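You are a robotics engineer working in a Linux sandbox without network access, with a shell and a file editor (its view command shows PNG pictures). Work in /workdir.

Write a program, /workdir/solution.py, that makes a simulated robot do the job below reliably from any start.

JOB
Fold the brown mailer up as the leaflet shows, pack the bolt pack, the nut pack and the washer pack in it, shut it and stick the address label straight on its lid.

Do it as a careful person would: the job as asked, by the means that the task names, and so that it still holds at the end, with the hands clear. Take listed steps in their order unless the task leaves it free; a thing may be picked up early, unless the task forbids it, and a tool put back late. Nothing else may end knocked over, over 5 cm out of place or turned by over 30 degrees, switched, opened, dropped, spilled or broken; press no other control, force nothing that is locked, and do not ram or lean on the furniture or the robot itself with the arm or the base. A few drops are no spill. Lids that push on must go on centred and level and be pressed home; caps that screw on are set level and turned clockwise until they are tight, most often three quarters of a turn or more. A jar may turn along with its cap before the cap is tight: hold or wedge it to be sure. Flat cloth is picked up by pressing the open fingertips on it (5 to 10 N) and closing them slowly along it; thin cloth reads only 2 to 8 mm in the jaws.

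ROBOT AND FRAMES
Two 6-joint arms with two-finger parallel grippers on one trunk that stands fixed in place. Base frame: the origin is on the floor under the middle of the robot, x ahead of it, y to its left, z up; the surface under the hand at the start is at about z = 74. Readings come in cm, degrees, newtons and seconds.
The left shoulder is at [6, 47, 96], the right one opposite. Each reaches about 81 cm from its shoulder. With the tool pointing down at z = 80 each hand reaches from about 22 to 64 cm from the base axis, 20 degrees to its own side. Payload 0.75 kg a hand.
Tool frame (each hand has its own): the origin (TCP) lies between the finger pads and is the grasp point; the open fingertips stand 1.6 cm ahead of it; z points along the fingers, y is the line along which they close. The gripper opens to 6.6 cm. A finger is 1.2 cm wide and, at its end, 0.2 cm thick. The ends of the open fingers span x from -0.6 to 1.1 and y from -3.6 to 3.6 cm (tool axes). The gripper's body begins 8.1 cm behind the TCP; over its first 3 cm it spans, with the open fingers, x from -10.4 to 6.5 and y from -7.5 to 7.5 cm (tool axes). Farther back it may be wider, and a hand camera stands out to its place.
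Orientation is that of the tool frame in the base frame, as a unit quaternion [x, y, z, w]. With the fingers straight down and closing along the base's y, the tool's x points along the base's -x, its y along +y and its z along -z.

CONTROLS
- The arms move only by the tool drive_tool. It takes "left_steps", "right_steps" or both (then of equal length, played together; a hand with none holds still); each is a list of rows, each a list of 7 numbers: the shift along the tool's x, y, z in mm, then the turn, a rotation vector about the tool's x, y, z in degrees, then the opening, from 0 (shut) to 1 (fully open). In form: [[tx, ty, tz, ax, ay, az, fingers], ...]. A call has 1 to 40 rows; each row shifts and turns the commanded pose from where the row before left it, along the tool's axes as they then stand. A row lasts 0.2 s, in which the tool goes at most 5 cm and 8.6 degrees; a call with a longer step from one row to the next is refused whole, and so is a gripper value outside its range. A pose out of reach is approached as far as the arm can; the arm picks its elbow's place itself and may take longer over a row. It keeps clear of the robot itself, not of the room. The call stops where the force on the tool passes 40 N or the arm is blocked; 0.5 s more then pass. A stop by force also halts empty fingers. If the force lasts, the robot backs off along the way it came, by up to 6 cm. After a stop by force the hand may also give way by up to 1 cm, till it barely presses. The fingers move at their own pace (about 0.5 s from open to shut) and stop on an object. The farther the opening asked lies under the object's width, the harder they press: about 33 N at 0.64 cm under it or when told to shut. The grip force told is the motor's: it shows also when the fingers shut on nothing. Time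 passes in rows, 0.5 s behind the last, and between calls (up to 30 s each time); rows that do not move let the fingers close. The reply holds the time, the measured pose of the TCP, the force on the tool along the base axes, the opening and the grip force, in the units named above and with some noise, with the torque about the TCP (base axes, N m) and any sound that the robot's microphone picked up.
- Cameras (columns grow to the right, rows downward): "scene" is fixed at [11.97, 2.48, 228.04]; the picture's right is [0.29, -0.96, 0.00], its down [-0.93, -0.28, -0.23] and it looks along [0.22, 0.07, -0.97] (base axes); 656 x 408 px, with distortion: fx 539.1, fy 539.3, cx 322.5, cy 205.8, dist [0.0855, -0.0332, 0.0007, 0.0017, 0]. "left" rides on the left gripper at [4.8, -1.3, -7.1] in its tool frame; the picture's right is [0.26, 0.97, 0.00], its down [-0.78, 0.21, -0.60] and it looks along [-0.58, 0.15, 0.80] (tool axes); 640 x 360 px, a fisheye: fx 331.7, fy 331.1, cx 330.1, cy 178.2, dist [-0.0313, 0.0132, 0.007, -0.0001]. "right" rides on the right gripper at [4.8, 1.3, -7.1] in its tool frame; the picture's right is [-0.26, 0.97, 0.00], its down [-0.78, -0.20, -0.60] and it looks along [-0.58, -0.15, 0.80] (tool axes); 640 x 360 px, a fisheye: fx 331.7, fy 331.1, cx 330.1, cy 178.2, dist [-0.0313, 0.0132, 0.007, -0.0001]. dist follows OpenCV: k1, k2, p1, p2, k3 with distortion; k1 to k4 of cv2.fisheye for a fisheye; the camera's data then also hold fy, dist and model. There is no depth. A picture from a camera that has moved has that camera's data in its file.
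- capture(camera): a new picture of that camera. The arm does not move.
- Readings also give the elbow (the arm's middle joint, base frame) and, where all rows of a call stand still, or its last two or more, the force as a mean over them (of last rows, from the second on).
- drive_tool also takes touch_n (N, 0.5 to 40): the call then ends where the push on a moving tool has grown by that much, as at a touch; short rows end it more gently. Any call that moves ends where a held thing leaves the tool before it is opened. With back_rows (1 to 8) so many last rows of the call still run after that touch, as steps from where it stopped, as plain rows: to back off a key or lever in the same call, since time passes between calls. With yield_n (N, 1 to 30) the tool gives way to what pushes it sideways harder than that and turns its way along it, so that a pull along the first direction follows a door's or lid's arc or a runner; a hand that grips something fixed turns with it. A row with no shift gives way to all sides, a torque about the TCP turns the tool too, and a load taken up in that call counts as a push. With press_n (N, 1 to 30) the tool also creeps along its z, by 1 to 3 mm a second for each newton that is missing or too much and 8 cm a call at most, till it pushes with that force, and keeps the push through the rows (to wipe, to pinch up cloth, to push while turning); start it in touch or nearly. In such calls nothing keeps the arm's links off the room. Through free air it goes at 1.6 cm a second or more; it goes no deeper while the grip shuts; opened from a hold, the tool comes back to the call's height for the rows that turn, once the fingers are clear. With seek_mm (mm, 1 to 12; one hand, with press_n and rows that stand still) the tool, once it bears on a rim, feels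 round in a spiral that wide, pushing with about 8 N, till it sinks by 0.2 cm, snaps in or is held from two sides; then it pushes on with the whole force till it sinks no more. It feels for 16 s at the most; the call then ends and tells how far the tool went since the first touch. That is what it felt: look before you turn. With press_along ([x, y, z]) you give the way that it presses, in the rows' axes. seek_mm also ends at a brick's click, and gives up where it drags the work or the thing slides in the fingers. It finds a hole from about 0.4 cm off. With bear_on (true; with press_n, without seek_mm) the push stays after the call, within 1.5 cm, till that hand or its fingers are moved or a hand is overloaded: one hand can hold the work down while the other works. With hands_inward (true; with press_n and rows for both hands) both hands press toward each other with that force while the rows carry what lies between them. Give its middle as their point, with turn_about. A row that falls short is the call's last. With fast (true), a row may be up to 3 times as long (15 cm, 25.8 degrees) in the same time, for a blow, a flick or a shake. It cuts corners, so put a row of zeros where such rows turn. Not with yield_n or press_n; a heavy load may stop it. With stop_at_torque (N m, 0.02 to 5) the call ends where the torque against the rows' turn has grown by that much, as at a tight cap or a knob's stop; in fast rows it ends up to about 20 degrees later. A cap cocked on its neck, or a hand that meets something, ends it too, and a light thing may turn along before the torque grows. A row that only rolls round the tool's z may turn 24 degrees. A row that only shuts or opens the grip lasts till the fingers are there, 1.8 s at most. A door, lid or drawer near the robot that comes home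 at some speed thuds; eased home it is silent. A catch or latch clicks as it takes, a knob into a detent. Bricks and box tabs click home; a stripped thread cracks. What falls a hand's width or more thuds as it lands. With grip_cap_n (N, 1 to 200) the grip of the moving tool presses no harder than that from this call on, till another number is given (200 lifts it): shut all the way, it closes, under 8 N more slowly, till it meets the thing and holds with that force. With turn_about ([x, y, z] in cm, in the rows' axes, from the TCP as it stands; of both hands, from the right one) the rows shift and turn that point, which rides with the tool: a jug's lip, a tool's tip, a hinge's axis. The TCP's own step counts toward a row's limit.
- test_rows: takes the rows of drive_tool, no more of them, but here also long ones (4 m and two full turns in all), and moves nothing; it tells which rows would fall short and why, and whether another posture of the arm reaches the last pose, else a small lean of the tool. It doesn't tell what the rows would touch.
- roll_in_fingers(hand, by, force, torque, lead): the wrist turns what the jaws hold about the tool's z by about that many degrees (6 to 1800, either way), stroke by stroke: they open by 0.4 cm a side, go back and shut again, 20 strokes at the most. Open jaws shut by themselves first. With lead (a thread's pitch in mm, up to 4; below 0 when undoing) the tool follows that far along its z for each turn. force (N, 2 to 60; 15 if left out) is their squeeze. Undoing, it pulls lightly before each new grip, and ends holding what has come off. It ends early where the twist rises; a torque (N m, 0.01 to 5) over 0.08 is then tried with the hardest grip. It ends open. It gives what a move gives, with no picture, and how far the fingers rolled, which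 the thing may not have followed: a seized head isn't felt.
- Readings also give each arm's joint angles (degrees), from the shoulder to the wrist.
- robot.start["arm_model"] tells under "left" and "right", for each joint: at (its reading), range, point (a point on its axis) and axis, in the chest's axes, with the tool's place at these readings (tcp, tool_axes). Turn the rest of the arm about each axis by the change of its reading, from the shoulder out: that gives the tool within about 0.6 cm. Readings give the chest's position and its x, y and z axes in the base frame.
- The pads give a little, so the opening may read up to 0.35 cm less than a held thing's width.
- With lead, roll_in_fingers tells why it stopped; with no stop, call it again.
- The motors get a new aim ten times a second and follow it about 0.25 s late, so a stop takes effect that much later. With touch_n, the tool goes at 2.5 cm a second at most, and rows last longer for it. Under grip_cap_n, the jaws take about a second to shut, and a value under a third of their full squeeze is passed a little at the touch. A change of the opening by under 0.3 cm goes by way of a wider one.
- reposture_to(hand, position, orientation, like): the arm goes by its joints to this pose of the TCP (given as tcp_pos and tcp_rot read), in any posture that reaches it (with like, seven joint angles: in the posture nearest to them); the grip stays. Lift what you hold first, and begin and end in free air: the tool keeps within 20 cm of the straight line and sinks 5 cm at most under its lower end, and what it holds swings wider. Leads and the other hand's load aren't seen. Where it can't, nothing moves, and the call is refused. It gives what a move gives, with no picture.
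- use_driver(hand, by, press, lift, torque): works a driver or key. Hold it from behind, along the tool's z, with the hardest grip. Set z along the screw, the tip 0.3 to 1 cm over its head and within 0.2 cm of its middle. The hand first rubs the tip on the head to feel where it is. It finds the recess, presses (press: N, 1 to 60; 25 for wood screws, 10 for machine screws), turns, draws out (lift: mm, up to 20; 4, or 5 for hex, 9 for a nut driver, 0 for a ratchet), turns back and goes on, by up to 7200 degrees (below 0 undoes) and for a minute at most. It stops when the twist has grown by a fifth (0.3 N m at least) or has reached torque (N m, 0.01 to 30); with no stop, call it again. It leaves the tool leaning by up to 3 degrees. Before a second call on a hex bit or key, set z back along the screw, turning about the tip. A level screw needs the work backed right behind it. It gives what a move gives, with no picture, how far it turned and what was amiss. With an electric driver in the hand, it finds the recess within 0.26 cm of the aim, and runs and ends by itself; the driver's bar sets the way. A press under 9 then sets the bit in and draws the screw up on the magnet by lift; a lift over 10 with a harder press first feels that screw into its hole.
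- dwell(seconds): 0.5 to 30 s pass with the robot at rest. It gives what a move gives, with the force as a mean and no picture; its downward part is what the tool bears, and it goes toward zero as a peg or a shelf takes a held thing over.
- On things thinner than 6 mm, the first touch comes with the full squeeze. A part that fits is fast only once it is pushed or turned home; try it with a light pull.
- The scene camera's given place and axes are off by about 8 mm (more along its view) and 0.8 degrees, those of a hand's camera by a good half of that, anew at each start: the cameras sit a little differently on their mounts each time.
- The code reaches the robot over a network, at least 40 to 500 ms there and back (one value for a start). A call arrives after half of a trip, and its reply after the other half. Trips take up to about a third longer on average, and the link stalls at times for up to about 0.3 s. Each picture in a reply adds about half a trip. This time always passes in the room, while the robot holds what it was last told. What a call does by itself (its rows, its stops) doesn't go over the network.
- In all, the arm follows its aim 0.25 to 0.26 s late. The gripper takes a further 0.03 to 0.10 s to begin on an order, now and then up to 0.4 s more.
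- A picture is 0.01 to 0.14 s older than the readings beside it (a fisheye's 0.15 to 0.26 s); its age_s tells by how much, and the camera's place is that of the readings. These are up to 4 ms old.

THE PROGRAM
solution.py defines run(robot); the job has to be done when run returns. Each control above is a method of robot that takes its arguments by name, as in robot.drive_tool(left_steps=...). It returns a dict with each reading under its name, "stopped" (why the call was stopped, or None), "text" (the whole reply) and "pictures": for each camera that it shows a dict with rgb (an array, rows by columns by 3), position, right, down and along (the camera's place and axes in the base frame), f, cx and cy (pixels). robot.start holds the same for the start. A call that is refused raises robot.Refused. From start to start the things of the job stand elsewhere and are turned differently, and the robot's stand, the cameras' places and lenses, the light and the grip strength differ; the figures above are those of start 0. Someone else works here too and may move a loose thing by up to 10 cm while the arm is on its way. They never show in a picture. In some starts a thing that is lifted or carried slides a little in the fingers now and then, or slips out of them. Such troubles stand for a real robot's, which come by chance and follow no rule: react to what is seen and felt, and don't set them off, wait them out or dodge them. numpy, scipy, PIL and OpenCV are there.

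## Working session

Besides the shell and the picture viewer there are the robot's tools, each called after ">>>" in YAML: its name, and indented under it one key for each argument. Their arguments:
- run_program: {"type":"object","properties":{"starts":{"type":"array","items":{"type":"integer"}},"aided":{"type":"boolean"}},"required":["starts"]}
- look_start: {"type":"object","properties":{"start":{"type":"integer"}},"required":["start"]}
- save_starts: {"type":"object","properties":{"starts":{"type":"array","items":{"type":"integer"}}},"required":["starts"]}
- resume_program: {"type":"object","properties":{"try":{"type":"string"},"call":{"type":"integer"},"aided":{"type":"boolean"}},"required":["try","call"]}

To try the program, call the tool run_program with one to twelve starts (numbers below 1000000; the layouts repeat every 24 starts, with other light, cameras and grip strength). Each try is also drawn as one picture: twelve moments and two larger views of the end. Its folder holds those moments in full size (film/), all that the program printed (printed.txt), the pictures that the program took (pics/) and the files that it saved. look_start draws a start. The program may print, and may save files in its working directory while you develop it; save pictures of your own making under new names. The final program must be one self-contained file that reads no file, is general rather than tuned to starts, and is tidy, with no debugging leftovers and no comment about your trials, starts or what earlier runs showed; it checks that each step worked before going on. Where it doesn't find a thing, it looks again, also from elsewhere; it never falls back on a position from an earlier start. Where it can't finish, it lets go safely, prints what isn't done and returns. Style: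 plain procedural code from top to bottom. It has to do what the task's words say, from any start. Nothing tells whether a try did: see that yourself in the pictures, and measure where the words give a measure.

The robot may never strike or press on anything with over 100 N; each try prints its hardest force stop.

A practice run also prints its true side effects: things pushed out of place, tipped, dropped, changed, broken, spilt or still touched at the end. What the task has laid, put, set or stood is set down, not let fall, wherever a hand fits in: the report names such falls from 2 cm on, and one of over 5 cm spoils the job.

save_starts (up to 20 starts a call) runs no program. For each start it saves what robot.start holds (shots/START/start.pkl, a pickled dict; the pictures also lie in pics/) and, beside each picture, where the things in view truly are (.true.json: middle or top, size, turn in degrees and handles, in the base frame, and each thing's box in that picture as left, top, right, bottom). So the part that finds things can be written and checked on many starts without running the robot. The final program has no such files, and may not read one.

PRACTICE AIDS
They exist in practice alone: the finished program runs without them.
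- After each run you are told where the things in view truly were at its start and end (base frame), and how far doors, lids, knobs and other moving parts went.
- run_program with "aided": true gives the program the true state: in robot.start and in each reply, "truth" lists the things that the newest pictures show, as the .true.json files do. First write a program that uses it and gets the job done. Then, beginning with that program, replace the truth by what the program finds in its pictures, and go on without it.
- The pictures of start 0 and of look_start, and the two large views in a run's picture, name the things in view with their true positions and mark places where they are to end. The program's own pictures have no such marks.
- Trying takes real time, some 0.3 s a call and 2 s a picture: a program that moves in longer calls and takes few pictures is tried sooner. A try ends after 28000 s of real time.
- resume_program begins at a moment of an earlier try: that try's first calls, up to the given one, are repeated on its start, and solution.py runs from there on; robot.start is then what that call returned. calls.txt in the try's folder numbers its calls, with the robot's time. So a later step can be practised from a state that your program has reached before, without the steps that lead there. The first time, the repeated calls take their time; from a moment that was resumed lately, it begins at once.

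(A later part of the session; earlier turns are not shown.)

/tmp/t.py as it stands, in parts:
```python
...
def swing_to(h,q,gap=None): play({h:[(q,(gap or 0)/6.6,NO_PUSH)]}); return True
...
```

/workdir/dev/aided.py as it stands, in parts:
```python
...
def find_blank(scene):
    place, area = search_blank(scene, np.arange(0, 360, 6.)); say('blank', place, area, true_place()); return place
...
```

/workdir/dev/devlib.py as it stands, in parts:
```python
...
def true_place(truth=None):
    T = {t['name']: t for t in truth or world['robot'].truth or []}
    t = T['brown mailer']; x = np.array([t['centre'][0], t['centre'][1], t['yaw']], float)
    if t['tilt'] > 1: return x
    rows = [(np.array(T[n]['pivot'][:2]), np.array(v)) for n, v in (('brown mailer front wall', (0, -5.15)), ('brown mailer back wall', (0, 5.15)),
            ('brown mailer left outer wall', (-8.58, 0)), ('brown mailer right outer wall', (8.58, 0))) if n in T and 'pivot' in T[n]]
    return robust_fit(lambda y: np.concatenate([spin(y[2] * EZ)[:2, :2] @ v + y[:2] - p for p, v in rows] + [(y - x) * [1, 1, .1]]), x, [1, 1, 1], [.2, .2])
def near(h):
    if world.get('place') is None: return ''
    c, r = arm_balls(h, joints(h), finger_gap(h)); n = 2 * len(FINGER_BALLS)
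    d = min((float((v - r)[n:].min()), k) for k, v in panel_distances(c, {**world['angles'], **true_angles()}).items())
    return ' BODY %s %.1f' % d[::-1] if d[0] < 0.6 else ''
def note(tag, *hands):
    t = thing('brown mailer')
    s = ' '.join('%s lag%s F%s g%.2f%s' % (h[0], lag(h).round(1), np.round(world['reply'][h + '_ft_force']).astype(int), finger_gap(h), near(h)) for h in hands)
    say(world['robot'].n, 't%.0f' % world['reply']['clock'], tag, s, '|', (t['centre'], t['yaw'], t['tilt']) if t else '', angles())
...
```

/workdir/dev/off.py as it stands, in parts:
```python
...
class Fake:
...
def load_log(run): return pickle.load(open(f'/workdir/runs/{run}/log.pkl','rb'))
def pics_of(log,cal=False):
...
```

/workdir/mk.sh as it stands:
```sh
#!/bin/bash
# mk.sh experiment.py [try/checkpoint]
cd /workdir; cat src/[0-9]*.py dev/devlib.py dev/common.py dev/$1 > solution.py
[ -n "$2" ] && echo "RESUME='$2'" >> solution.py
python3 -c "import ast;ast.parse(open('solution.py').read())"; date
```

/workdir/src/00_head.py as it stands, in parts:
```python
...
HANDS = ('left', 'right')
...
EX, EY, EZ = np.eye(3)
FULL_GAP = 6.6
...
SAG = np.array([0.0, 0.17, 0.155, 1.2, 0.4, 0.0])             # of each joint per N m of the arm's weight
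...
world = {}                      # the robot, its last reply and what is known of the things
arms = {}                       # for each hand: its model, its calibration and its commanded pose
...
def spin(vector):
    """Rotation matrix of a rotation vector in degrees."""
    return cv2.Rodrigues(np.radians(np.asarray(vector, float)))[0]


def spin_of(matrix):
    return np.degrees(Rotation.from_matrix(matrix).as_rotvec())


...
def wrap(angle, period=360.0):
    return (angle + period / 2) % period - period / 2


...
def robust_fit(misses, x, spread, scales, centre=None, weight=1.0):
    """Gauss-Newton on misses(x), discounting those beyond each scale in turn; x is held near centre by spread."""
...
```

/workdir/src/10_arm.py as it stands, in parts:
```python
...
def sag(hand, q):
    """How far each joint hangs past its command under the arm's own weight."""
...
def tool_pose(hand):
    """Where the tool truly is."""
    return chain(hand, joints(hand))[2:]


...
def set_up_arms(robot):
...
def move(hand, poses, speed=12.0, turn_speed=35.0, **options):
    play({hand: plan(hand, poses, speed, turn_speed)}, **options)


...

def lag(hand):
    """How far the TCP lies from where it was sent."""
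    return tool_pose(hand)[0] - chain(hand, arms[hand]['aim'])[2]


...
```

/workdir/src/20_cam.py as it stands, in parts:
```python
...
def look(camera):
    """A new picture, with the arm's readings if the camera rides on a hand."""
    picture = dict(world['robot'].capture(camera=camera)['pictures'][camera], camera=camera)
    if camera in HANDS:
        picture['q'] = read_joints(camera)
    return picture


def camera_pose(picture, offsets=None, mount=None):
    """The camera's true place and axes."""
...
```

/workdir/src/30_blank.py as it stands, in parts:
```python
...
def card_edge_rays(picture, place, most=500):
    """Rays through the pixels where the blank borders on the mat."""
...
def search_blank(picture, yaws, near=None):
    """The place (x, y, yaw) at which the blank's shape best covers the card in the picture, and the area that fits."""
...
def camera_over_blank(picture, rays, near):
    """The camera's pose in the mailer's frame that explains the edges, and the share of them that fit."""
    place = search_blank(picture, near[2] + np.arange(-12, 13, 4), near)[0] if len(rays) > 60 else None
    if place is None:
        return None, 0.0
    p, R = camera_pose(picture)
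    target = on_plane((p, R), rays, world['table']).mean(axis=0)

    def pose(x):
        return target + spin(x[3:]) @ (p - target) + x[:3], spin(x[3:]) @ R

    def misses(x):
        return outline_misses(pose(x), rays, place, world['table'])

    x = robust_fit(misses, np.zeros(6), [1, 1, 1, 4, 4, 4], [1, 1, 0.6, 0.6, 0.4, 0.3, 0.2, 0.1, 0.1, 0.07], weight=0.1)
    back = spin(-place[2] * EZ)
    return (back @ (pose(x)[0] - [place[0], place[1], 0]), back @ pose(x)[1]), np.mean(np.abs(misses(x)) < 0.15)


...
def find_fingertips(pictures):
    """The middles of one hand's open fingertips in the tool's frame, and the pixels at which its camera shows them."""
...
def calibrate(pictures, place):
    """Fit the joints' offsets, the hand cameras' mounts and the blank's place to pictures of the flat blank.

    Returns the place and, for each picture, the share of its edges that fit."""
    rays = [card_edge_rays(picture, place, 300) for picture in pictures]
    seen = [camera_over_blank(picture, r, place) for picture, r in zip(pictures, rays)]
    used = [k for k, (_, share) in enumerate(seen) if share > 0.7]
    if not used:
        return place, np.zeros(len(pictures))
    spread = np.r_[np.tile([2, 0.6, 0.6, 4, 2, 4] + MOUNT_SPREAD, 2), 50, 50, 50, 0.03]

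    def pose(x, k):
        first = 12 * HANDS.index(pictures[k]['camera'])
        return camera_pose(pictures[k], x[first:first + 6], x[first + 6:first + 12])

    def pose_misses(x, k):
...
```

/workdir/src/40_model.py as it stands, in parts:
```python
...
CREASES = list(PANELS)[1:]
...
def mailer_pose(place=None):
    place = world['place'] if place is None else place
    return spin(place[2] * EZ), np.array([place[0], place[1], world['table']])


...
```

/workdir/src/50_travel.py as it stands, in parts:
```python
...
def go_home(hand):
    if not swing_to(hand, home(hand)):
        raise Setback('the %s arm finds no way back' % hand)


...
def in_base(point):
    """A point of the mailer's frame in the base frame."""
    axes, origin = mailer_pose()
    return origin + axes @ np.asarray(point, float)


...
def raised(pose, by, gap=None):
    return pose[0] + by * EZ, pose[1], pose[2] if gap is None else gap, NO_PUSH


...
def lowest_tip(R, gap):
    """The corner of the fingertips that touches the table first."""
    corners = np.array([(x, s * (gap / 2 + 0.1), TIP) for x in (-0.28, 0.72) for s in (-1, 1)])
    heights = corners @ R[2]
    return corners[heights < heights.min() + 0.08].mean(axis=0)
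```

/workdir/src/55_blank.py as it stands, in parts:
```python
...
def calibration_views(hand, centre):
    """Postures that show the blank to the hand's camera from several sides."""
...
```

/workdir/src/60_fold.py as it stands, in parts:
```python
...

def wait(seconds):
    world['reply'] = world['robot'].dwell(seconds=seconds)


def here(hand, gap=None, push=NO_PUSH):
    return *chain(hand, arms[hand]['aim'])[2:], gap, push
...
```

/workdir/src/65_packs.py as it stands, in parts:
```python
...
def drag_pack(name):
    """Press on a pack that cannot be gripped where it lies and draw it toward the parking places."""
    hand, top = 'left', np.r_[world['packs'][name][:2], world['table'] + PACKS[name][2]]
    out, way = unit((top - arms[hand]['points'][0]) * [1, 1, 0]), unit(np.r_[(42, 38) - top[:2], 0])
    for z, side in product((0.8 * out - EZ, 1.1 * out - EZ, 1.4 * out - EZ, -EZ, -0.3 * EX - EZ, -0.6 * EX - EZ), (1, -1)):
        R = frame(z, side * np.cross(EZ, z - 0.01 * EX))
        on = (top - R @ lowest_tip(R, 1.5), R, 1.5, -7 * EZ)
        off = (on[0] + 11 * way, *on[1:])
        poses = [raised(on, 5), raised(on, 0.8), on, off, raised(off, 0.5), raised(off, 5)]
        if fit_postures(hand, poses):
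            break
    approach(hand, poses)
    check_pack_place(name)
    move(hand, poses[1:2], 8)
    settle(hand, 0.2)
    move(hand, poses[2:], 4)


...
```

```bash
cd /workdir; cat > dev/c5.py <<'E'
exec(open('/workdir/dev/off.py').read())
D=[]
for run in sys.argv[1:]:
    log=load_log(run); set_up_arms(Fake(log[0]['r'])); A=pics_of(log); P=[p for p in A if p['camera']!='scene'][:10]
    place=search_blank(A[0],np.arange(0,360,6.))[0]; place,shares=calibrate(P,place); world['place']=place; t0=true_place(log[0]['r']['truth'])
    tips={h:find_fingertips([p for p in P if p['camera']==h]) for h in HANDS}
    rec=[]
    for p in A:
        if p['camera']=='scene' or not any(t['name']=='brown mailer' for t in p['truth'] or []): continue
        tp=true_place(p['truth']); moved=np.abs(wrap(tp-t0)).max()>.4
        if moved: continue
        rays=card_edge_rays(p,place,400); seen,sh=camera_over_blank(p,rays,place)
        if sh>.8 and len(rays)>200: rec.append(dict({k:v for k,v in p.items() if k in('camera','q','position','right','down','along','f','fy','cx','cy','dist','model')},seen=seen,dist_=np.linalg.norm(seen[0]-[0,4,74])))
    print(run,len(rec)); D.append(dict(run=run,start=log[0]['r'],rec=rec,tips=tips,place=place,true=t0,cal={h:(arms[h]['offsets'],arms[h]['mount']) for h in HANDS}))
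pickle.dump(D,open('/tmp/cal.pkl','wb'))
E
python3 dev/c5.py 065_start5 065_start0 065_start3 065_start6 065_start9 065_start16
cat > dev/c6.py <<'E'
exec(open('/workdir/dev/off.py').read())
D=pickle.load(open('/tmp/cal.pkl','rb'))
def torque(hand,q):
    global SAG
    s=SAG; SAG=np.ones(6); t=sag(hand,q); SAG=s; return t
for d in D[:6]:
    set_up_arms(Fake(d['start'])); R=spin(d['true'][2]*EZ); o=np.r_[d['true'][:2],0]
    for h in HANDS:
        arms[h].update(offsets=d['cal'][h][0],mount=d['cal'][h][1])
        for p in [p for p in d['rec'] if p['camera']==h][:5]:
            def miss(x):
                e,E=camera_pose(p,x); return np.r_[R@p['seen'][0]+o-e,.3*spin_of(R@p['seen'][1]@E.T)]
            x=robust_fit(miss,arms[h]['offsets'],[9]*6,[.05]*3)
            if d is D[0] or d is D[4]: print(d['run'][4:],h[0],'dq',x,'tau',torque(h,p['q']),'q',p['q'].round())
E
python3 dev/c6.py
```

```text
065_start5 14
065_start0 17
065_start3 15
065_start6 21
065_start9 15
065_start16 17
start5 l dq [-0.21  0.56 -1.03 -0.4   1.43 -0.65] tau [ 0.    8.    3.31 -0.1   0.11 -0.01] q [ 46.  41.  64.   2.  65. -81.]
start5 l dq [-0.04  0.17 -0.09 -0.21  0.07 -1.73] tau [ 0.    7.95  3.2   0.22  0.05 -0.03] q [ 70.  42.  68. -24.  72.  11.]
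start5 l dq [ 0.31  0.66 -0.93 -1.58  1.2  -1.08] tau [0.   6.55 3.17 0.01 0.3  0.04] q [64. 24. 97. 10. 34. 47.]
start5 l dq [ 0.14  0.31 -0.35  0.02  0.6  -1.37] tau [0.   7.19 3.12 0.19 0.2  0.04] q [ 74.  32.  89. -24.  34.  99.]
start5 l dq [ 0.15  0.32 -0.14 -0.89  0.13 -0.53] tau [ 0.    6.88  2.87 -0.29 -0.03  0.03] q [ 35.  31.  92.  38.  58. -58.]
start5 r dq [ 0.65 -1.14  1.27 -0.97 -1.92  3.14] tau [ 0.    6.26  3.   -0.1   0.11 -0.01] q [ 36.  22.  97.   3.  51. -84.]
start5 r dq [ 1.3  -0.53  1.21 -0.65 -2.44  2.58] tau [ 0.    6.27  2.81  0.19  0.01 -0.03] q [ 66.  24. 100. -26.  60.  21.]
start5 r dq [ 0.3  -1.07  2.21 -0.03 -3.2   0.81] tau [ 0.    5.27  2.45 -0.25 -0.1   0.03] q [ 22.  17. 117.  41.  52. -71.]
start5 r dq [ 1.16 -4.66  4.57 -1.19 -4.74  2.92] tau [ 0.    5.72  3.04 -0.04 -0.17  0.01] q [ 13.  16.  88.   3. 101.  -7.]
start5 r dq [ 0.27 -1.86  3.29 -0.25 -3.36  1.78] tau [ 0.    8.65  3.25 -0.06  0.04  0.  ] q [ 46.  54.  50.   1.  78. -40.]
start9 l dq [ 0.74  0.74 -1.25 -2.87  1.62 -0.32] tau [ 0.    8.03  3.31 -0.1   0.11 -0.01] q [ 49.  41.  63.   2.  66. -81.]
start9 l dq [ 0.83  0.73 -0.51 -2.53  0.5  -1.25] tau [ 0.    7.97  3.2   0.22  0.05 -0.03] q [ 74.  42.  67. -24.  72.  11.]
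start9 l dq [ 1.47  1.26 -1.04 -4.97  0.88  0.42] tau [0.   6.56 3.16 0.01 0.3  0.04] q [67. 24. 97. 10. 34. 47.]
start9 l dq [ 1.28  1.22 -0.75 -3.8   0.56  0.27] tau [0.   7.22 3.12 0.19 0.2  0.04] q [ 78.  32.  88. -23.  35.  98.]
start9 l dq [ 0.92  0.31  0.05 -2.86 -0.32 -0.57] tau [ 0.    6.88  2.86 -0.29 -0.03  0.03] q [ 39.  31.  92.  38.  57. -58.]
start9 r dq [ 1.89  1.85 -2.62 -6.9   3.54  0.1 ] tau [ 0.    5.65  2.89 -0.1   0.1  -0.01] q [ 36.  16. 106.   3.  48. -85.]
start9 r dq [ 1.4   0.86 -0.66 -7.33  1.49 -0.53] tau [ 0.    5.69  2.68  0.18 -0.   -0.03] q [ 68.  19. 108. -26.  57.  24.]
start9 r dq [ 2.06  1.71 -0.93 -7.99  1.58  0.3 ] tau [0.   4.13 2.8  0.03 0.3  0.04] q [ 61.   2. 129.  11.  23.  49.]
start9 r dq [ 1.88  1.28 -0.67 -8.12  2.05  0.87] tau [0.   5.02 2.59 0.18 0.06 0.04] q [ 75.  13. 122. -42.  26. 124.]
start9 r dq [ 2.28  1.71 -1.84 -7.06  2.33  0.46] tau [ 0.    4.73  2.3  -0.24 -0.13  0.03] q [ 20.  13. 124.  42.  51. -75.]
```

```bash
cd /workdir; cat > dev/e31.py <<'E'
exec(open('/workdir/dev/aided.py').read())
def main(robot):
    set_up_arms(robot); world.update(angles=dict.fromkeys(CREASES, 0.0))
    for hand in HANDS: go_home(hand)
    world['place'] = find_blank(look('scene'))
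    for hand in HANDS:
        V = calibration_views(hand, in_base((0, 4, 0)))
        for q in V + V[-2::-1]:
            swing_to(hand, q, FULL_GAP); look(hand); wait(0.6); look(hand)
        go_home(hand)
E
./mk.sh e31.py
```

```text
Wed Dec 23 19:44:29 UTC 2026
```

>>> run_program:
  starts: [5]
  aided: true

```text
start 5: the program ran to its end; ended at 71 s after 79 calls; force stops 0; side effects: none; picture: runs/067_start5/film.png
truly, at the start (base frame, cm): brown mailer middle [44.5, -6.4, 74.1], turned 84.0 degrees; bolt pack middle [34.4, 15.1, 75.0], turned -94.0 degrees; brown mailer inside top [44.1, -6.3, 74.3], turned 84.0 degrees; nut pack middle [53.5, 22.5, 74.9], turned -57.0 degrees; washer pack middle [41.8, 34.0, 74.9], turned 128.0 degrees; address label middle [40.7, -33.3, 81.5], turned -109.0 degrees; brown mailer back wall middle [36.8, -5.6, 74.1], turned to -0.0 degrees (shut 90.0, open 0.0); brown mailer lid middle [29.4, -4.8, 74.1], turned to -0.0 degrees (shut 90.0, open 0.0); brown mailer left lid wing middle [28.3, -14.0, 74.1], turned to 0.0 degrees (shut 90.0, open 0.0); brown mailer left back ear middle [35.9, -16.0, 74.1], turned to 0.0 degrees (shut 90.0, open 0.0); brown mailer tuck flap middle [22.3, -4.1, 74.1], turned to -0.0 degrees (shut 90.0, open 0.0); brown mailer left outer wall middle [43.3, -17.4, 74.1], turned to -0.0 degrees (shut 90.0, open 0.0); brown mailer right lid wing middle [30.2, 4.4, 74.1], turned to 0.0 degrees (shut 90.0, open 0.0); brown mailer right back ear middle [38.0, 4.8, 74.1], turned to 0.0 degrees (shut 90.0, open 0.0); brown mailer left wall top middle [43.0, -20.2, 74.1], turned to -0.0 degrees (shut 90.0, open 0.0); brown mailer right inner wall middle [46.2, 10.2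, 74.1], turned to 0.0 degrees (shut 90.0, open 0.0)
truly, at the end (base frame, cm): brown mailer middle [44.5, -6.4, 74.1], turned 84.0 degrees; bolt pack middle [34.4, 15.1, 75.0], turned -94.0 degrees; brown mailer inside top [44.1, -6.3, 74.3], turned 84.0 degrees; nut pack middle [53.5, 22.5, 74.9], turned -57.0 degrees; washer pack middle [41.8, 34.0, 74.9], turned 128.0 degrees; address label middle [40.7, -33.3, 81.5], turned -109.0 degrees; label feeder middle [44.9, -34.7, 77.7], turned -109.0 degrees; brown mailer left inner wall middle [42.7, -23.0, 74.1], turned to 0.0 degrees (shut 90.0, open 0.0); brown mailer left wall top middle [43.0, -20.2, 74.1], turned to -0.0 degrees (shut 90.0, open 0.0); brown mailer left outer wall middle [43.3, -17.4, 74.1], turned to -0.0 degrees (shut 90.0, open 0.0); brown mailer left back ear middle [35.9, -16.0, 74.1], turned to 0.0 degrees (shut 90.0, open 0.0); brown mailer left front ear middle [50.9, -17.5, 74.1], turned to -0.0 degrees (shut 90.0, open 0.0); brown mailer left lid wing middle [28.3, -14.0, 74.1], turned to 0.0 degrees (shut 90.0, open 0.0); yellow refill tube middle [39.5, 56.7, 77.0], turned -76.0 degrees; red refill tube middle [46.2, 56.5, 77.0], turned -73.0 degrees; brown mailer right inner wall middle [46.2, 10.2, 74.1], turned to 0.0 degrees (shut 90.0, open 0.0)
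truly, parts that move: brown mailer back wall turns from 90 (shut) to 0 (open) degrees: -0 at the start, -0 to -0 on the way, -0 at the end; brown mailer lid turns from 90 (shut) to 0 (open) degrees: -0 at the start, -0 to -0 on the way, -0 at the end; brown mailer left lid wing turns from 90 (shut) to 0 (open) degrees: 0 at the start, 0 to 0 on the way, 0 at the end; brown mailer left back ear turns from 90 (shut) to 0 (open) degrees: 0 at the start, 0 to 0 on the way, 0 at the end; brown mailer tuck flap turns from 90 (shut) to 0 (open) degrees: -0 at the start, -0 to -0 on the way, -0 at the end; brown mailer left outer wall turns from 90 (shut) to 0 (open) degrees: -0 at the start, -0 to -0 on the way, -0 at the end; brown mailer right lid wing turns from 90 (shut) to 0 (open) degrees: 0 at the start, 0 to 0 on the way, 0 at the end; brown mailer right back ear turns from 90 (shut) to 0 (open) degrees: 0 at the start, 0 to 0 on the way, 0 at the end
```

```bash
cd /workdir; cat > dev/c4.py <<'E'
exec(open('/workdir/dev/off.py').read())
for run in sys.argv[1:]:
    log=load_log(run); set_up_arms(Fake(log[0]['r'])); A=pics_of(log); P=[p for p in A if p['camera']!='scene']
    place=search_blank(A[0],np.arange(0,360,6.))[0]; place,shares=calibrate(P[1::2],place); world['place']=place
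    print(run,shares)
    for p in P[:18]:
        h=p['camera']; rays=card_edge_rays(p,place,300); seen,sh=camera_over_blank(p,rays,place); R,o=mailer_pose(); o=o*[1,1,0]
        e,E=camera_pose(p)
        if seen: print('  ',h[0],'%.2f'%(sh),'dp',(R@seen[0]+o-e),'dR',spin_of(R@seen[1]@E.T),'q',p['q'].round(1))
E
python3 dev/c4.py 067_start5
```

```text
067_start5 [0.99 0.96 0.99 0.89 0.96 0.89 1.   0.92 0.98 0.85 0.99 0.   0.72 0.94 0.   0.   1.   0.9 ]
   l 1.00 dp [-0.01  0.26  0.08] dR [-0.08  0.36  0.65] q [ 46.2  40.7  64.3   1.8  65.1 -80.6]
   l 1.00 dp [ 0.14  0.03 -0.07] dR [-0.13  0.13 -0.08] q [ 46.2  40.9  64.    1.8  65.1 -80.7]
   l 1.00 dp [-0.03  0.1  -0.17] dR [-0.21 -0.   -0.39] q [ 70.4  41.9  67.9 -23.8  72.   10.8]
   l 1.00 dp [-0.02  0.11 -0.12] dR [-0.13 -0.21 -0.13] q [ 70.4  41.9  67.9 -23.9  72.2  10.8]
   l 0.99 dp [ 0.02 -0.   -0.05] dR [ 0.93 -0.77 -0.97] q [63.6 23.6 96.6 10.5 34.2 46.9]
   l 1.00 dp [-0.05 -0.   -0.02] dR [-0.03 -0.07  0.  ] q [63.6 23.6 96.7 10.8 34.1 46.9]
   l 0.94 dp [-0.14  0.18 -0.02] dR [-0.06  0.22 -0.26] q [ 74.5  32.1  88.5 -23.8  34.2  98.9]
   l 0.90 dp [-0.02  0.04 -0.07] dR [-0.06 -0.13 -0.11] q [ 74.5  32.2  88.4 -23.9  34.2  98.9]
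   l 0.97 dp [-0.03  0.   -0.12] dR [ 0.18 -0.19  0.41] q [ 35.2  31.2  92.8  37.8  57.1 -58.2]
   l 0.99 dp [-0.09  0.03 -0.09] dR [-0.16 -0.11  0.07] q [ 35.2  31.1  92.8  37.8  57.4 -58.3]
   l 0.91 dp [-0.07  0.17 -0.1 ] dR [ 0.39 -0.16 -0.25] q [ 74.4  32.1  88.4 -23.6  34.1  98.2]
   l 0.92 dp [-0.1   0.05 -0.05] dR [-0.04 -0.14 -0.16] q [ 74.4  32.2  88.3 -23.7  34.   98.4]
   l 0.98 dp [ 0.04 -0.06 -0.11] dR [ 0.14 -0.51  0.15] q [63.6 23.5 96.6 10.  34.1 47.9]
   l 1.00 dp [-0.06  0.04 -0.04] dR [-0.05 -0.07 -0.02] q [63.6 23.5 96.7 10.1 34.1 47.9]
   l 0.99 dp [-0.15  0.09 -0.21] dR [-0.94  0.31  0.46] q [ 70.2  41.8  68.3 -23.5  71.7  11.1]
   l 1.00 dp [ 0.02  0.17 -0.15] dR [-0.18 -0.2  -0.18] q [ 70.2  41.9  68.1 -23.6  71.8  11.1]
   l 1.00 dp [ 0.08  0.09 -0.15] dR [0.02 0.08 0.48] q [ 46.   41.3  63.8   1.8  65.4 -80.5]
   l 1.00 dp [ 0.12  0.03 -0.09] dR [-0.15  0.11 -0.1 ] q [ 46.   41.3  63.8   1.8  65.3 -80.6]
```

```bash
cd /workdir; python3 - <<'E'
p='src/20_cam.py'; s=open(p).read()
s=s.replace('''    """A new picture, with the arm's readings if the camera rides on a hand."""
''','''    """A new picture, with the arm's readings if the camera rides on a hand; the arm first comes to rest."""
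    if camera in HANDS:
        wait(0.6)
''')
open(p,'w').write(s)
p='src/30_blank.py'; s=open(p).read()
s=s.replace('''and the share of them that fit."""
    place = search''','''and which of them lie near the outline."""
    place = search''')
s=s.replace("        return None, 0.0\n","        return None, np.zeros(len(rays), bool)\n")
s=s.replace("back @ pose(x)[1]), np.mean(np.abs(misses(x)) < 0.15)","back @ pose(x)[1]), np.abs(misses(x)) < 0.3")
s=s.replace('''    used = [k for k, (_, share) in enumerate(seen) if share > 0.7]
''','''    used = [k for k, (_, near) in enumerate(seen) if near.sum() > max(80, 0.55 * len(near))]
    rays = [r[near] for r, (_, near) in zip(rays, seen)]
''')
open(p,'w').write(s)
E
cat > dev/c4.py <<'E'
exec(open('/workdir/dev/off.py').read())
log=load_log('067_start5'); set_up_arms(Fake(log[0]['r'])); A=pics_of(log); P=[p for p in A if p['camera']!='scene'][1::2]
for S in (P[:5]+P[9:14],P[4:9]+P[13:]):
    set_up_arms(Fake(log[0]['r'])); place=search_blank(A[0],np.arange(0,360,6.))[0]; place,shares=calibrate(S,place); print(shares,wrap(place-true_place(log[0]['r']['truth'])))
    Z={h:[] for h in HANDS}
    for l in load_log('065_start5'):
        if l['name']=='drive_tool':
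            for h in HANDS:
                rows=l['k'].get(h+'_steps'); world['reply']=l['r']
                if rows and abs(rows[-1][6]-3/6.6)<.01 and l['r'][h+'_ft_force'][2]>9:
                    p,R=tool_pose(h); Z[h].append((p+R@lowest_tip(R,3))[2]-74.3)
    for h in HANDS: print(arms[h]['offsets'],arms[h]['mount'],np.round(Z[h],2))
E
python3 dev/c4.py
```

```text
[0.91 0.92 0.98 0.91 0.89 0.9  1.   0.   0.94 0.98] [0.51 0.52 0.41]
[-0.54  0.24 -0.25 -0.65  0.47 -0.69] [ 0.41 -0.06  1.72  0.05  0.28  0.18] [-0.18 -0.18 -0.17 -0.18]
[ 0.67  0.08 -0.03 -0.82 -2.29  1.77] [ 0.18 -0.28 -1.46 -0.29 -0.01  0.07] [-0.09 -0.1  -0.12 -0.12 -0.09 -0.11 -0.16 -0.06 -0.1 ]
[0.85 0.82 0.97 0.92 0.83 0.97 0.97 0.   1.   0.86] [0.6  0.53 0.59]
[-0.61  0.25 -0.3  -0.64  0.5  -0.58] [ 0.34 -0.06  1.75  0.05  0.34  0.19] [-0.17 -0.17 -0.16 -0.18]
[ 0.65  0.13 -0.12 -0.85 -2.27  1.57] [ 0.14 -0.32 -1.44 -0.33 -0.02  0.08] [-0.1  -0.11 -0.13 -0.13 -0.1  -0.12 -0.17 -0.07 -0.11]
```

```bash
cd /workdir; python3 - <<'E'
import pickle
for run,name,a,b in (('065_start0','bolt pack',55,82),('065_start6','washer pack',47,64),('065_start16','nut pack',40,62)):
  log=pickle.load(open(f'/workdir/runs/{run}/log.pkl','rb')); print(run)
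  for l in log[a:b]:
    T={t['name']:t for t in l['r'].get('truth') or []}
    if l['name']=='drive_tool': print(l['n'],len(l['k']['left_steps']),l['r'].get('left_tcp_pos'),l['r'].get('left_ft_force'),l['r'].get('left_finger_gap'),T.get(name,{}).get('centre'),T.get(name,{}).get('yaw'))
E
```

```text
065_start0
56 1 [56.81, 41.37, 86.09] [-1.2, 1.0, -4.4] 1.44 [59.5, 15.0, 75.0] 42.0
59 3 [58.39, 14.76, 79.46] [-7.1, 3.7, 4.6] 1.44 [59.5, 15.0, 75.0] 42.0
60 2 [58.61, 15.03, 79.37] [-8.5, 6.3, 3.1] 1.44 [59.5, 15.0, 75.0] 42.0
61 24 [51.84, 23.7, 83.37] [6.2, -4.5, -7.0] 1.44 [59.5, 15.1, 75.0] 41.0
65 3 [58.46, 14.88, 79.54] [-6.3, 4.6, 4.4] 1.44 [59.5, 15.1, 75.0] 41.0
66 2 [58.68, 15.21, 79.29] [-5.9, 4.7, 4.0] 1.44 [59.5, 15.1, 75.0] 41.0
67 24 [52.07, 23.87, 83.13] [6.8, -4.2, -7.8] 1.44 [59.4, 15.2, 75.0] 40.0
71 3 [58.27, 14.94, 79.3] [-7.0, 5.0, 3.7] 1.44 [59.4, 15.2, 75.0] 40.0
72 2 [58.63, 15.23, 79.4] [-8.4, 3.5, 4.3] 1.44 [59.4, 15.2, 75.0] 40.0
73 24 [52.02, 24.2, 83.39] [6.4, -3.9, -6.7] 1.44 [59.3, 15.2, 75.0] 40.0
75 1 [51.97, 24.19, 83.39] [7.3, -2.1, -5.0] 6.57 [59.3, 15.2, 75.0] 40.0
78 3 [58.42, 13.6, 78.53] [-16.2, 12.1, 2.7] 6.57 [59.3, 15.2, 75.0] 40.0
79 2 [58.47, 13.55, 78.15] [-14.2, 11.9, 3.6] 6.57 [59.3, 15.2, 75.0] 40.0
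80 7 [58.74, 13.38, 76.6] [2.2, -1.4, 2.3] 3.72 [59.7, 14.9, 75.2] 40.0
81 2 [58.48, 13.57, 78.61] [9.1, -7.7, -5.9] 3.72 [59.4, 15.1, 77.2] 40.0
065_start6
48 1 [45.75, 42.21, 86.7] [-0.9, 0.2, -5.3] 1.53 [24.5, 18.6, 74.9] -90.0
51 3 [24.2, 19.03, 78.52] [1.0, -0.4, 2.2] 1.53 [24.5, 18.6, 74.9] -90.0
52 24 [31.5, 26.98, 82.54] [1.2, -0.1, -6.5] 1.53 [31.5, 26.1, 74.9] -90.0
54 1 [31.47, 26.9, 82.68] [0.7, -1.6, -5.4] 6.6 [31.5, 26.1, 74.9] -90.0
57 3 [31.37, 26.3, 78.37] [2.5, -0.4, 2.9] 6.6 [31.5, 26.1, 74.9] -90.0
58 7 [31.39, 26.3, 76.58] [1.2, 0.2, 7.0] 3.12 [31.4, 26.1, 74.9] -90.0
59 2 [31.38, 26.27, 79.34] [-0.1, 0.5, -6.2] 3.12 [31.4, 26.0, 77.7] -90.0
60 14 [55.59, 42.04, 79.55] [-10.8, -0.7, 1.5] 3.12 [55.6, 42.0, 77.9] -155.0
61 2 [55.65, 42.12, 79.5] [-10.1, -1.2, 1.8] 3.12 [55.7, 42.1, 77.8] -156.0
62 5 [55.67, 42.18, 76.7] [0.1, -1.8, 3.2] 3.12 [55.7, 42.1, 75.0] -156.0
63 13 [55.69, 42.22, 86.37] [1.4, -1.1, -5.0] 5.61 [55.7, 42.1, 74.9] -156.0
065_start16
40 12 [45.74, 41.51, 79.04] [7.9, -1.4, -5.6] 3.13 [24.6, 8.7, 74.9] 101.0
41 2 [45.73, 41.52, 79.27] [5.7, -1.4, -4.6] 3.13 [24.6, 8.7, 74.9] 101.0
42 2 [45.79, 41.66, 79.29] [0.2, -0.4, -4.7] 3.13 [24.6, 8.7, 74.9] 101.0
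43 5 [45.85, 41.62, 76.71] [1.1, 0.1, 2.6] 3.13 [24.6, 8.7, 74.9] 101.0
44 13 [45.7, 41.78, 86.58] [-0.2, -0.4, -4.5] 5.63 [24.6, 8.7, 74.9] 101.0
46 1 [45.76, 41.8, 86.76] [-1.7, -1.1, -3.8] 1.48 [24.6, 8.7, 74.9] 101.0
49 3 [24.26, 8.41, 78.36] [0.3, -1.8, 2.4] 1.48 [24.6, 8.7, 74.9] 101.0
50 24 [29.93, 17.94, 82.43] [-1.7, -0.1, -6.3] 1.48 [30.1, 17.8, 74.9] 101.0
52 1 [29.99, 17.87, 82.55] [-1.5, -0.7, -4.8] 6.61 [30.1, 17.8, 74.9] 101.0
55 3 [30.16, 17.34, 78.37] [2.3, -0.2, 3.6] 6.61 [30.1, 17.8, 74.9] 101.0
56 7 [30.04, 17.4, 76.45] [-0.9, 1.5, 5.1] 4.32 [30.1, 17.8, 74.9] 101.0
57 2 [30.08, 17.37, 79.26] [0.5, 0.5, -5.8] 4.32 [30.1, 17.7, 77.7] 101.0
58 17 [55.83, 41.53, 79.41] [-11.0, 1.5, 0.4] 4.32 [55.9, 41.6, 77.9] 25.0
59 5 [55.88, 41.54, 76.79] [1.2, 0.6, 2.7] 4.32 [55.9, 41.6, 75.3] 25.0
60 13 [55.81, 41.6, 86.54] [-0.9, -0.1, -5.3] 5.63 [55.9, 41.6, 74.9] 25.0
```

```bash
cd /workdir; python3 - <<'E'
p='src/65_packs.py'; s=open(p).read()
s=s.replace("on = (top - R @ lowest_tip(R, 1.5), R, 1.5, -7 * EZ)","on = (top - 0.2 * EZ - R @ lowest_tip(R, 1.5), R, 1.5, -11 * EZ)")
s=s.replace("raised(on, 0.8), on, off, raised(off, 0.5)","raised(on, 1.0), on, off, raised(off, 0.7)")
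s=s.replace("    move(hand, poses[2:], 4)\n","    move(hand, poses[2:4], 4)\n    note('dragged', hand)\n    move(hand, poses[4:], 6)\n")
open(p,'w').write(s)
p='src/60_fold.py'; s=open(p).read()
w='''def wait(seconds):
    world['reply'] = world['robot'].dwell(seconds=seconds)


'''
s=s.replace(w,''); open(p,'w').write(s)
p='src/10_arm.py'; s=open(p).read()
s=s.replace("def lag(hand):",w+"def lag(hand):"); open(p,'w').write(s)
E
./mk.sh aided.py
```

```text
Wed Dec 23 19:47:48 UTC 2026
```

>>> run_program:
  starts: [0,3,5,9]
  aided: true

```text
start 0: the program ran to its end; ended at 180 s after 109 calls; force stops 0; side effects: none; picture: runs/068_start0/film.png
truly, at the start (base frame, cm): brown mailer middle [46.0, -15.7, 74.1], turned -14.0 degrees; bolt pack middle [59.5, 15.0, 75.0], turned 42.0 degrees; brown mailer inside top [46.1, -15.3, 74.3], turned -14.0 degrees; nut pack middle [60.0, 27.5, 74.9], turned -42.0 degrees; washer pack middle [43.8, 25.1, 74.9], turned 103.0 degrees; address label middle [52.4, -40.9, 81.5], turned -59.0 degrees; yellow refill tube middle [44.8, 69.7, 77.0], turned -62.0 degrees; blue refill tube middle [51.3, 76.3, 77.0], turned -76.0 degrees; blue refill tube middle [51.3, 70.0, 77.0], turned -74.0 degrees; red refill tube middle [44.5, 63.5, 77.0], turned -108.0 degrees; blue refill tube middle [51.3, 63.1, 77.0], turned -58.0 degrees; red refill tube middle [58.2, 70.1, 77.0], turned -50.0 degrees; yellow refill tube middle [44.5, 56.7, 77.0], turned -76.0 degrees; brown mailer left front ear middle [34.0, -20.3, 74.1], turned to -0.0 degrees (shut 90.0, open 0.0); yellow refill tube middle [58.4, 63.4, 77.0], turned -66.0 degrees; brown mailer front wall middle [44.1, -23.0, 74.1], turned to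 0.0 degrees (shut 90.0, open 0.0)
truly, at the end (base frame, cm): brown mailer middle [46.0, -15.7, 74.1], turned -14.0 degrees; bolt pack middle [59.5, 15.1, 75.0], turned 43.0 degrees; brown mailer inside top [46.1, -15.3, 74.3], turned -14.0 degrees; nut pack middle [47.2, 41.8, 74.9], turned -155.0 degrees; washer pack middle [57.2, 41.8, 74.9], turned 25.0 degrees; address label middle [52.4, -40.9, 81.5], turned -59.0 degrees; brown mailer tuck flap middle [51.6, 5.9, 74.1], turned to -0.0 degrees (shut 90.0, open 0.0); brown mailer lid middle [49.8, -1.0, 74.1], turned to -0.0 degrees (shut 90.0, open 0.0); brown mailer left lid wing middle [40.9, 1.4, 74.1], turned to 0.0 degrees (shut 90.0, open 0.0); brown mailer right lid wing middle [58.7, -3.2, 74.1], turned to 0.0 degrees (shut 90.0, open 0.0); red refill tube middle [51.2, 56.5, 77.0], turned -73.0 degrees; blue refill tube middle [58.4, 56.6, 77.0], turned -95.0 degrees; yellow refill tube middle [44.5, 56.7, 77.0], turned -76.0 degrees; brown mailer back wall middle [47.9, -8.2, 74.1], turned to -0.0 degrees (shut 90.0, open 0.0); brown mailer front wall middle [44.1, -23.0, 74.1], turned to 0.0 degrees (shut 90.0, open 0.0); brown mailer left back ear middle [37.7, -5.8, 74.1], turned to 0.0 degrees (shut 90.0, open 0.0)
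truly, parts that move: brown mailer left front ear turns from 90 (shut) to 0 (open) degrees: -0 at the start, -0 to -0 on the way, -0 at the end; brown mailer front wall turns from 90 (shut) to 0 (open) degrees: 0 at the start, 0 to 0 on the way, 0 at the end; brown mailer left outer wall turns from 90 (shut) to 0 (open) degrees: -0 at the start, -0 to -0 on the way, -0 at the end; brown mailer left wall top turns from 90 (shut) to 0 (open) degrees: -0 at the start, -0 to -0 on the way, -0 at the end; brown mailer left inner wall turns from 90 (shut) to 0 (open) degrees: -0 at the start, -0 to -0 on the way, -0 at the end; brown mailer left back ear turns from 90 (shut) to 0 (open) degrees: 0 at the start, 0 to 0 on the way, 0 at the end; brown mailer back wall turns from 90 (shut) to 0 (open) degrees: -0 at the start, -0 to -0 on the way, -0 at the end; brown mailer right front ear turns from 90 (shut) to 0 (open) degrees: -0 at the start, -0 to -0 on the way, -0 at the end

start 3: the program ran to its end; ended at 989 s after 594 calls; force stops 1, the hardest at 42 N; side effects: none; picture: runs/068_start3/film.png
truly, at the start (base frame, cm): brown mailer middle [29.3, 0.1, 74.1], turned -87.0 degrees; bolt pack middle [53.0, 31.9, 75.0], turned 34.0 degrees; brown mailer inside top [29.7, 0.1, 74.3], turned -87.0 degrees; nut pack middle [49.2, 16.6, 74.9], turned -153.0 degrees; washer pack middle [38.8, 14.2, 74.9], turned 138.0 degrees; address label middle [30.1, -35.2, 81.5], turned -116.0 degrees; brown mailer right back ear middle [37.3, -10.0, 74.1], turned to 0.0 degrees (shut 90.0, open 0.0); brown mailer right outer wall middle [29.8, -11.0, 74.1], turned to -0.0 degrees (shut 90.0, open 0.0); brown mailer right wall top middle [30.0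, -13.9, 74.1], turned to -0.0 degrees (shut 90.0, open 0.0); brown mailer right inner wall middle [30.1, -16.6, 74.1], turned to 0.0 degrees (shut 90.0, open 0.0); brown mailer back wall middle [36.9, 0.4, 74.1], turned to -0.0 degrees (shut 90.0, open 0.0); brown mailer right front ear middle [22.3, -10.8, 74.1], turned to -0.0 degrees (shut 90.0, open 0.0); brown mailer right lid wing middle [45.0, -8.4, 74.1], turned to 0.0 degrees (shut 90.0, open 0.0); brown mailer left inner wall middle [28.4, 16.7, 74.1], turned to 0.0 degrees (shut 90.0, open 0.0); brown mailer left back ear middle [36.3, 10.9, 74.1], turned to 0.0 degrees (shut 90.0, open 0.0); brown mailer left wall top middle [28.6, 14.0, 74.1], turned to -0.0 degrees (shut 90.0, open 0.0)
truly, at the end (base frame, cm): brown mailer inside top [43.0, -5.3, 74.3], turned -100.0 degrees; address label middle [41.2, -4.6, 79.3], turned -93.0 degrees; label feeder middle [34.1, -37.1, 77.7], turned -116.0 degrees; brown mailer right wall top middle [41.1, -13.4, 79.1], turned to 92.4 degrees (shut 90.0, open 0.0); brown mailer right outer wall middle [41.1, -13.7, 76.7], turned to 89.4 degrees (shut 90.0, open 0.0); brown mailer right front ear middle [38.0, -12.8, 76.7], turned to 89.5 degrees (shut 90.0, open 0.0); brown mailer right lid wing middle [41.4, -12.4, 77.1], turned to 96.3 degrees (shut 90.0, open 0.0); brown mailer right inner wall middle [41.2, -13.0, 76.7], turned to 86.8 degrees (shut 90.0, open 0.0); red refill tube middle [36.2, 56.5, 77.0], turned -73.0 degrees; brown mailer lid middle [42.7, -5.3, 78.9], turned to 91.7 degrees (shut 90.0, open 0.0); blue refill tube middle [43.4, 56.6, 77.0], turned -95.0 degrees; yellow refill tube middle [29.5, 56.7, 77.0], turned -76.0 degrees; brown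 mailer left wall top middle [44.1, 2.9, 79.1], turned to 92.9 degrees (shut 90.0, open 0.0); brown mailer tuck flap middle [37.8, -4.4, 76.5], turned to 87.5 degrees (shut 90.0, open 0.0); brown mailer front wall middle [37.3, -4.3, 76.6], turned to 84.4 degrees (shut 90.0, open 0.0); brown mailer back wall middle [47.6, -6.2, 76.7], turned to 90.9 degrees (shut 90.0, open 0.0)
truly, parts that move: brown mailer right back ear turns from 90 (shut) to 0 (open) degrees: 0 at the start, 0 to 151.5 on the way, 89.4 at the end; brown mailer right outer wall turns from 90 (shut) to 0 (open) degrees: -0 at the start, -0.1 to 90.5 on the way, 89.4 at the end; brown mailer right wall top turns from 90 (shut) to 0 (open) degrees: -0 at the start, -1.2 to 98 on the way, 92.4 at the end; brown mailer right inner wall turns from 90 (shut) to 0 (open) degrees: 0 at the start, -0.2 to 108.4 on the way, 86.8 at the end; brown mailer back wall turns from 90 (shut) to 0 (open) degrees: -0 at the start, -0.3 to 132.5 on the way, 90.9 at the end; brown mailer right front ear turns from 90 (shut) to 0 (open) degrees: -0 at the start, -31 to 165.4 on the way, 89.5 at the end; brown mailer right lid wing turns from 90 (shut) to 0 (open) degrees: 0 at the start, -1.6 to 166.9 on the way, 96.3 at the end; brown mailer left inner wall turns from 90 (shut) to 0 (open) degrees: 0 at the start, 0 to 109.3 on the way, 86.2 at the end
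shut the lid: stopped in row 4 (left hand): the force on the tool passed its limit at 42 N (the readings are from after the stop); the commanded pose is now the measured one

start 5: the program ran to its end; ended at 238 s after 182 calls; force stops 1, the hardest at 40 N; side effects: none; picture: runs/068_start5/film.png
truly, at the start (base frame, cm): brown mailer middle [44.5, -6.4, 74.1], turned 84.0 degrees; bolt pack middle [34.4, 15.1, 75.0], turned -94.0 degrees; brown mailer inside top [44.1, -6.3, 74.3], turned 84.0 degrees; nut pack middle [53.5, 22.5, 74.9], turned -57.0 degrees; washer pack middle [41.8, 34.0, 74.9], turned 128.0 degrees; address label middle [40.7, -33.3, 81.5], turned -109.0 degrees; brown mailer back wall middle [36.8, -5.6, 74.1], turned to -0.0 degrees (shut 90.0, open 0.0); brown mailer lid middle [29.4, -4.8, 74.1], turned to -0.0 degrees (shut 90.0, open 0.0); brown mailer left lid wing middle [28.3, -14.0, 74.1], turned to 0.0 degrees (shut 90.0, open 0.0); brown mailer left back ear middle [35.9, -16.0, 74.1], turned to 0.0 degrees (shut 90.0, open 0.0); brown mailer tuck flap middle [22.3, -4.1, 74.1], turned to -0.0 degrees (shut 90.0, open 0.0); brown mailer left outer wall middle [43.3, -17.4, 74.1], turned to -0.0 degrees (shut 90.0, open 0.0); brown mailer right lid wing middle [30.2, 4.4, 74.1], turned to 0.0 degrees (shut 90.0, open 0.0); brown mailer right back ear middle [38.0, 4.8, 74.1], turned to 0.0 degrees (shut 90.0, open 0.0); brown mailer left wall top middle [43.0, -20.2, 74.1], turned to -0.0 degrees (shut 90.0, open 0.0); brown mailer right inner wall middle [46.2, 10.2, 74.1], turned to 0.0 degrees (shut 90.0, open 0.0)
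truly, at the end (base frame, cm): brown mailer middle [40.7, 0.4, 74.2], turned -83.0 degrees; bolt pack middle [36.8, 42.4, 75.0], turned -157.0 degrees; brown mailer inside top [41.1, 0.5, 74.3], turned -83.0 degrees; nut pack middle [56.3, 41.4, 74.9], turned -155.0 degrees; washer pack middle [46.2, 41.5, 74.9], turned 25.0 degrees; address label middle [40.7, -33.3, 81.5], turned -109.0 degrees; brown mailer right outer wall middle [42.0, -10.6, 74.2], turned to 0.6 degrees (shut 90.0, open 0.0); brown mailer right wall top middle [42.3, -13.4, 74.2], turned to -0.0 degrees (shut 90.0, open 0.0); brown mailer right front ear middle [34.5, -10.9, 74.6], turned to 0.3 degrees (shut 90.0, open 0.0); brown mailer right back ear middle [49.4, -9.1, 74.2], turned to 0.6 degrees (shut 90.0, open 0.0); brown mailer right inner wall middle [42.7, -16.2, 74.2], turned to 0.1 degrees (shut 90.0, open 0.0); brown mailer front wall middle [33.2, -0.5, 74.6], turned to 10.0 degrees (shut 90.0, open 0.0); brown mailer back wall middle [48.3, 1.3, 74.2], turned to 0.0 degrees (shut 90.0, open 0.0); brown mailer right lid wing middle [56.9, -7.0, 74.2], turned to 0.4 degrees (shut 90.0, open 0.0); brown mailer lid middle [55.7, 2.2, 74.2], turned to -0.0 degrees (shut 90.0, open 0.0); brown mailer left outer wall middle [39.4, 11.4, 74.2], turned to 0.2 degrees (shut 90.0, open 0.0)
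truly, parts that move: brown mailer back wall turns from 90 (shut) to 0 (open) degrees: -0 at the start, -0.1 to -0 on the way, 0 at the end; brown mailer lid turns from 90 (shut) to 0 (open) degrees: -0 at the start, -0.1 to 0.1 on the way, -0 at the end; brown mailer left lid wing turns from 90 (shut) to 0 (open) degrees: 0 at the start, 0 to 0.2 on the way, 0.2 at the end; brown mailer left back ear turns from 90 (shut) to 0 (open) degrees: 0 at the start, 0 to 0.3 on the way, 0.3 at the end; brown mailer tuck flap turns from 90 (shut) to 0 (open) degrees: -0 at the start, -0 to 0.2 on the way, 0.1 at the end; brown mailer left outer wall turns from 90 (shut) to 0 (open) degrees: -0 at the start, -0 to 0.4 on the way, 0.2 at the end; brown mailer right lid wing turns from 90 (shut) to 0 (open) degrees: 0 at the start, -0.1 to 0.4 on the way, 0.4 at the end; brown mailer right back ear turns from 90 (shut) to 0 (open) degrees: 0 at the start, 0 to 0.6 on the way, 0.6 at the end
lift the front wall: stopped in row 2 (right hand): the force on the tool passed its limit at 40 N (the readings are from after the stop); the commanded pose is now the measured one
lift the front wall: the right hand cannot reach [36.2 -3.5 77.5]
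lift the front wall: the right hand finds no way to [34.1 -3.8 81.7]
lift the front wall: the right hand finds no way to [34.1 -3.8 81.7]

start 9: the program ran to its end; ended at 317 s after 232 calls; force stops 1, the hardest at 40 N; side effects: sp box front is still touched; picture: runs/068_start9/film.png
truly, at the start (base frame, cm): brown mailer middle [35.3, -9.4, 74.1], turned -79.0 degrees; bolt pack middle [49.6, 14.9, 75.0], turned 52.0 degrees; brown mailer inside top [35.7, -9.3, 74.3], turned -79.0 degrees; nut pack middle [39.8, 17.0, 74.9], turned -108.0 degrees; washer pack middle [52.6, 25.6, 74.9], turned -7.0 degrees; address label middle [45.0, -28.2, 81.5], turned -118.0 degrees; brown mailer front wall middle [27.8, -10.8, 74.1], turned to 0.0 degrees (shut 90.0, open 0.0); brown mailer right outer wall middle [37.3, -20.3, 74.1], turned to -0.0 degrees (shut 90.0, open 0.0); brown mailer right front ear middle [29.8, -21.1, 74.1], turned to -0.0 degrees (shut 90.0, open 0.0); brown mailer back wall middle [42.9, -8.0, 74.1], turned to -0.0 degrees (shut 90.0, open 0.0); brown mailer right wall top middle [37.9, -23.1, 74.1], turned to -0.0 degrees (shut 90.0, open 0.0); brown mailer right back ear middle [44.6, -18.3, 74.1], turned to 0.0 degrees (shut 90.0, open 0.0); brown mailer right inner wall middle [38.4, -25.8, 74.1], turned to 0.0 degrees (shut 90.0, open 0.0); brown mailer left outer wall middle [33.3, 1.5, 74.1], turned to -0.0 degrees (shut 90.0, open 0.0); brown mailer left front ear middle [26.0, -0.5, 74.1], turned to -0.0 degrees (shut 90.0, open 0.0); brown mailer left back ear middle [40.8, 2.3, 74.1], turned to 0.0 degrees (shut 90.0, open 0.0)
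truly, at the end (base frame, cm): brown mailer middle [38.7, 2.0, 77.1], turned -75.0 degrees; bolt pack middle [36.7, 43.1, 75.0], turned 26.0 degrees; brown mailer inside top [39.1, 2.1, 77.2], turned -75.0 degrees; nut pack middle [55.8, 42.1, 74.9], turned -154.0 degrees; washer pack middle [46.2, 42.3, 74.9], turned 26.0 degrees; address label middle [45.0, -28.2, 81.5], turned -118.0 degrees; brown mailer front wall middle [31.8, 0.2, 79.0], turned to 30.3 degrees (shut 90.0, open 0.0); brown mailer right front ear middle [34.5, -9.9, 79.0], turned to -0.0 degrees (shut 90.0, open 0.0); brown mailer right outer wall middle [41.5, -8.8, 77.2], turned to 0.1 degrees (shut 90.0, open 0.0); brown mailer right wall top middle [42.2, -11.5, 77.2], turned to -0.1 degrees (shut 90.0, open 0.0); brown mailer left front ear middle [29.2, 10.3, 78.9], turned to -0.2 degrees (shut 90.0, open 0.0); brown mailer right inner wall middle [42.9, -14.2, 77.2], turned to 0.0 degrees (shut 90.0, open 0.0); brown mailer back wall middle [46.1, 3.9, 76.3], turned to -1.4 degrees (shut 90.0, open 0.0); brown mailer left outer wall middle [35.9, 12.7, 77.0], turned to 0.4 degrees (shut 90.0, open 0.0); brown mailer right back ear middle [48.6, -6.3, 76.4], turned to 0.7 degrees (shut 90.0, open 0.0); brown mailer left wall top middle [35.2, 15.5, 77.0], turned to -0.1 degrees (shut 90.0, open 0.0)
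truly, parts that move: brown mailer front wall turns from 90 (shut) to 0 (open) degrees: 0 at the start, 0 to 132.3 on the way, 30.3 at the end; brown mailer right outer wall turns from 90 (shut) to 0 (open) degrees: -0 at the start, -0 to 1.1 on the way, 0.1 at the end; brown mailer right front ear turns from 90 (shut) to 0 (open) degrees: -0 at the start, -0 to 0.4 on the way, -0 at the end; brown mailer back wall turns from 90 (shut) to 0 (open) degrees: -0 at the start, -1.4 to 0.9 on the way, -1.4 at the end; brown mailer right wall top turns from 90 (shut) to 0 (open) degrees: -0 at the start, -0.1 to -0 on the way, -0.1 at the end; brown mailer right back ear turns from 90 (shut) to 0 (open) degrees: 0 at the start, 0 to 0.8 on the way, 0.7 at the end; brown mailer right inner wall turns from 90 (shut) to 0 (open) degrees: 0 at the start, 0 to 0.1 on the way, 0 at the end; brown mailer left outer wall turns from 90 (shut) to 0 (open) degrees: -0 at the start, -0 to 0.9 on the way, 0.4 at the end
lift the front wall: stopped in row 2 (right hand): the force on the tool passed its limit at 40 N (the readings are from after the stop); the commanded pose is now the measured one
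raise the back wall: the left hand has no hold on the back wall
raise the back wall: the left hand has no hold on the back wall
raise the back wall: the left hand has no hold on the back wall
```

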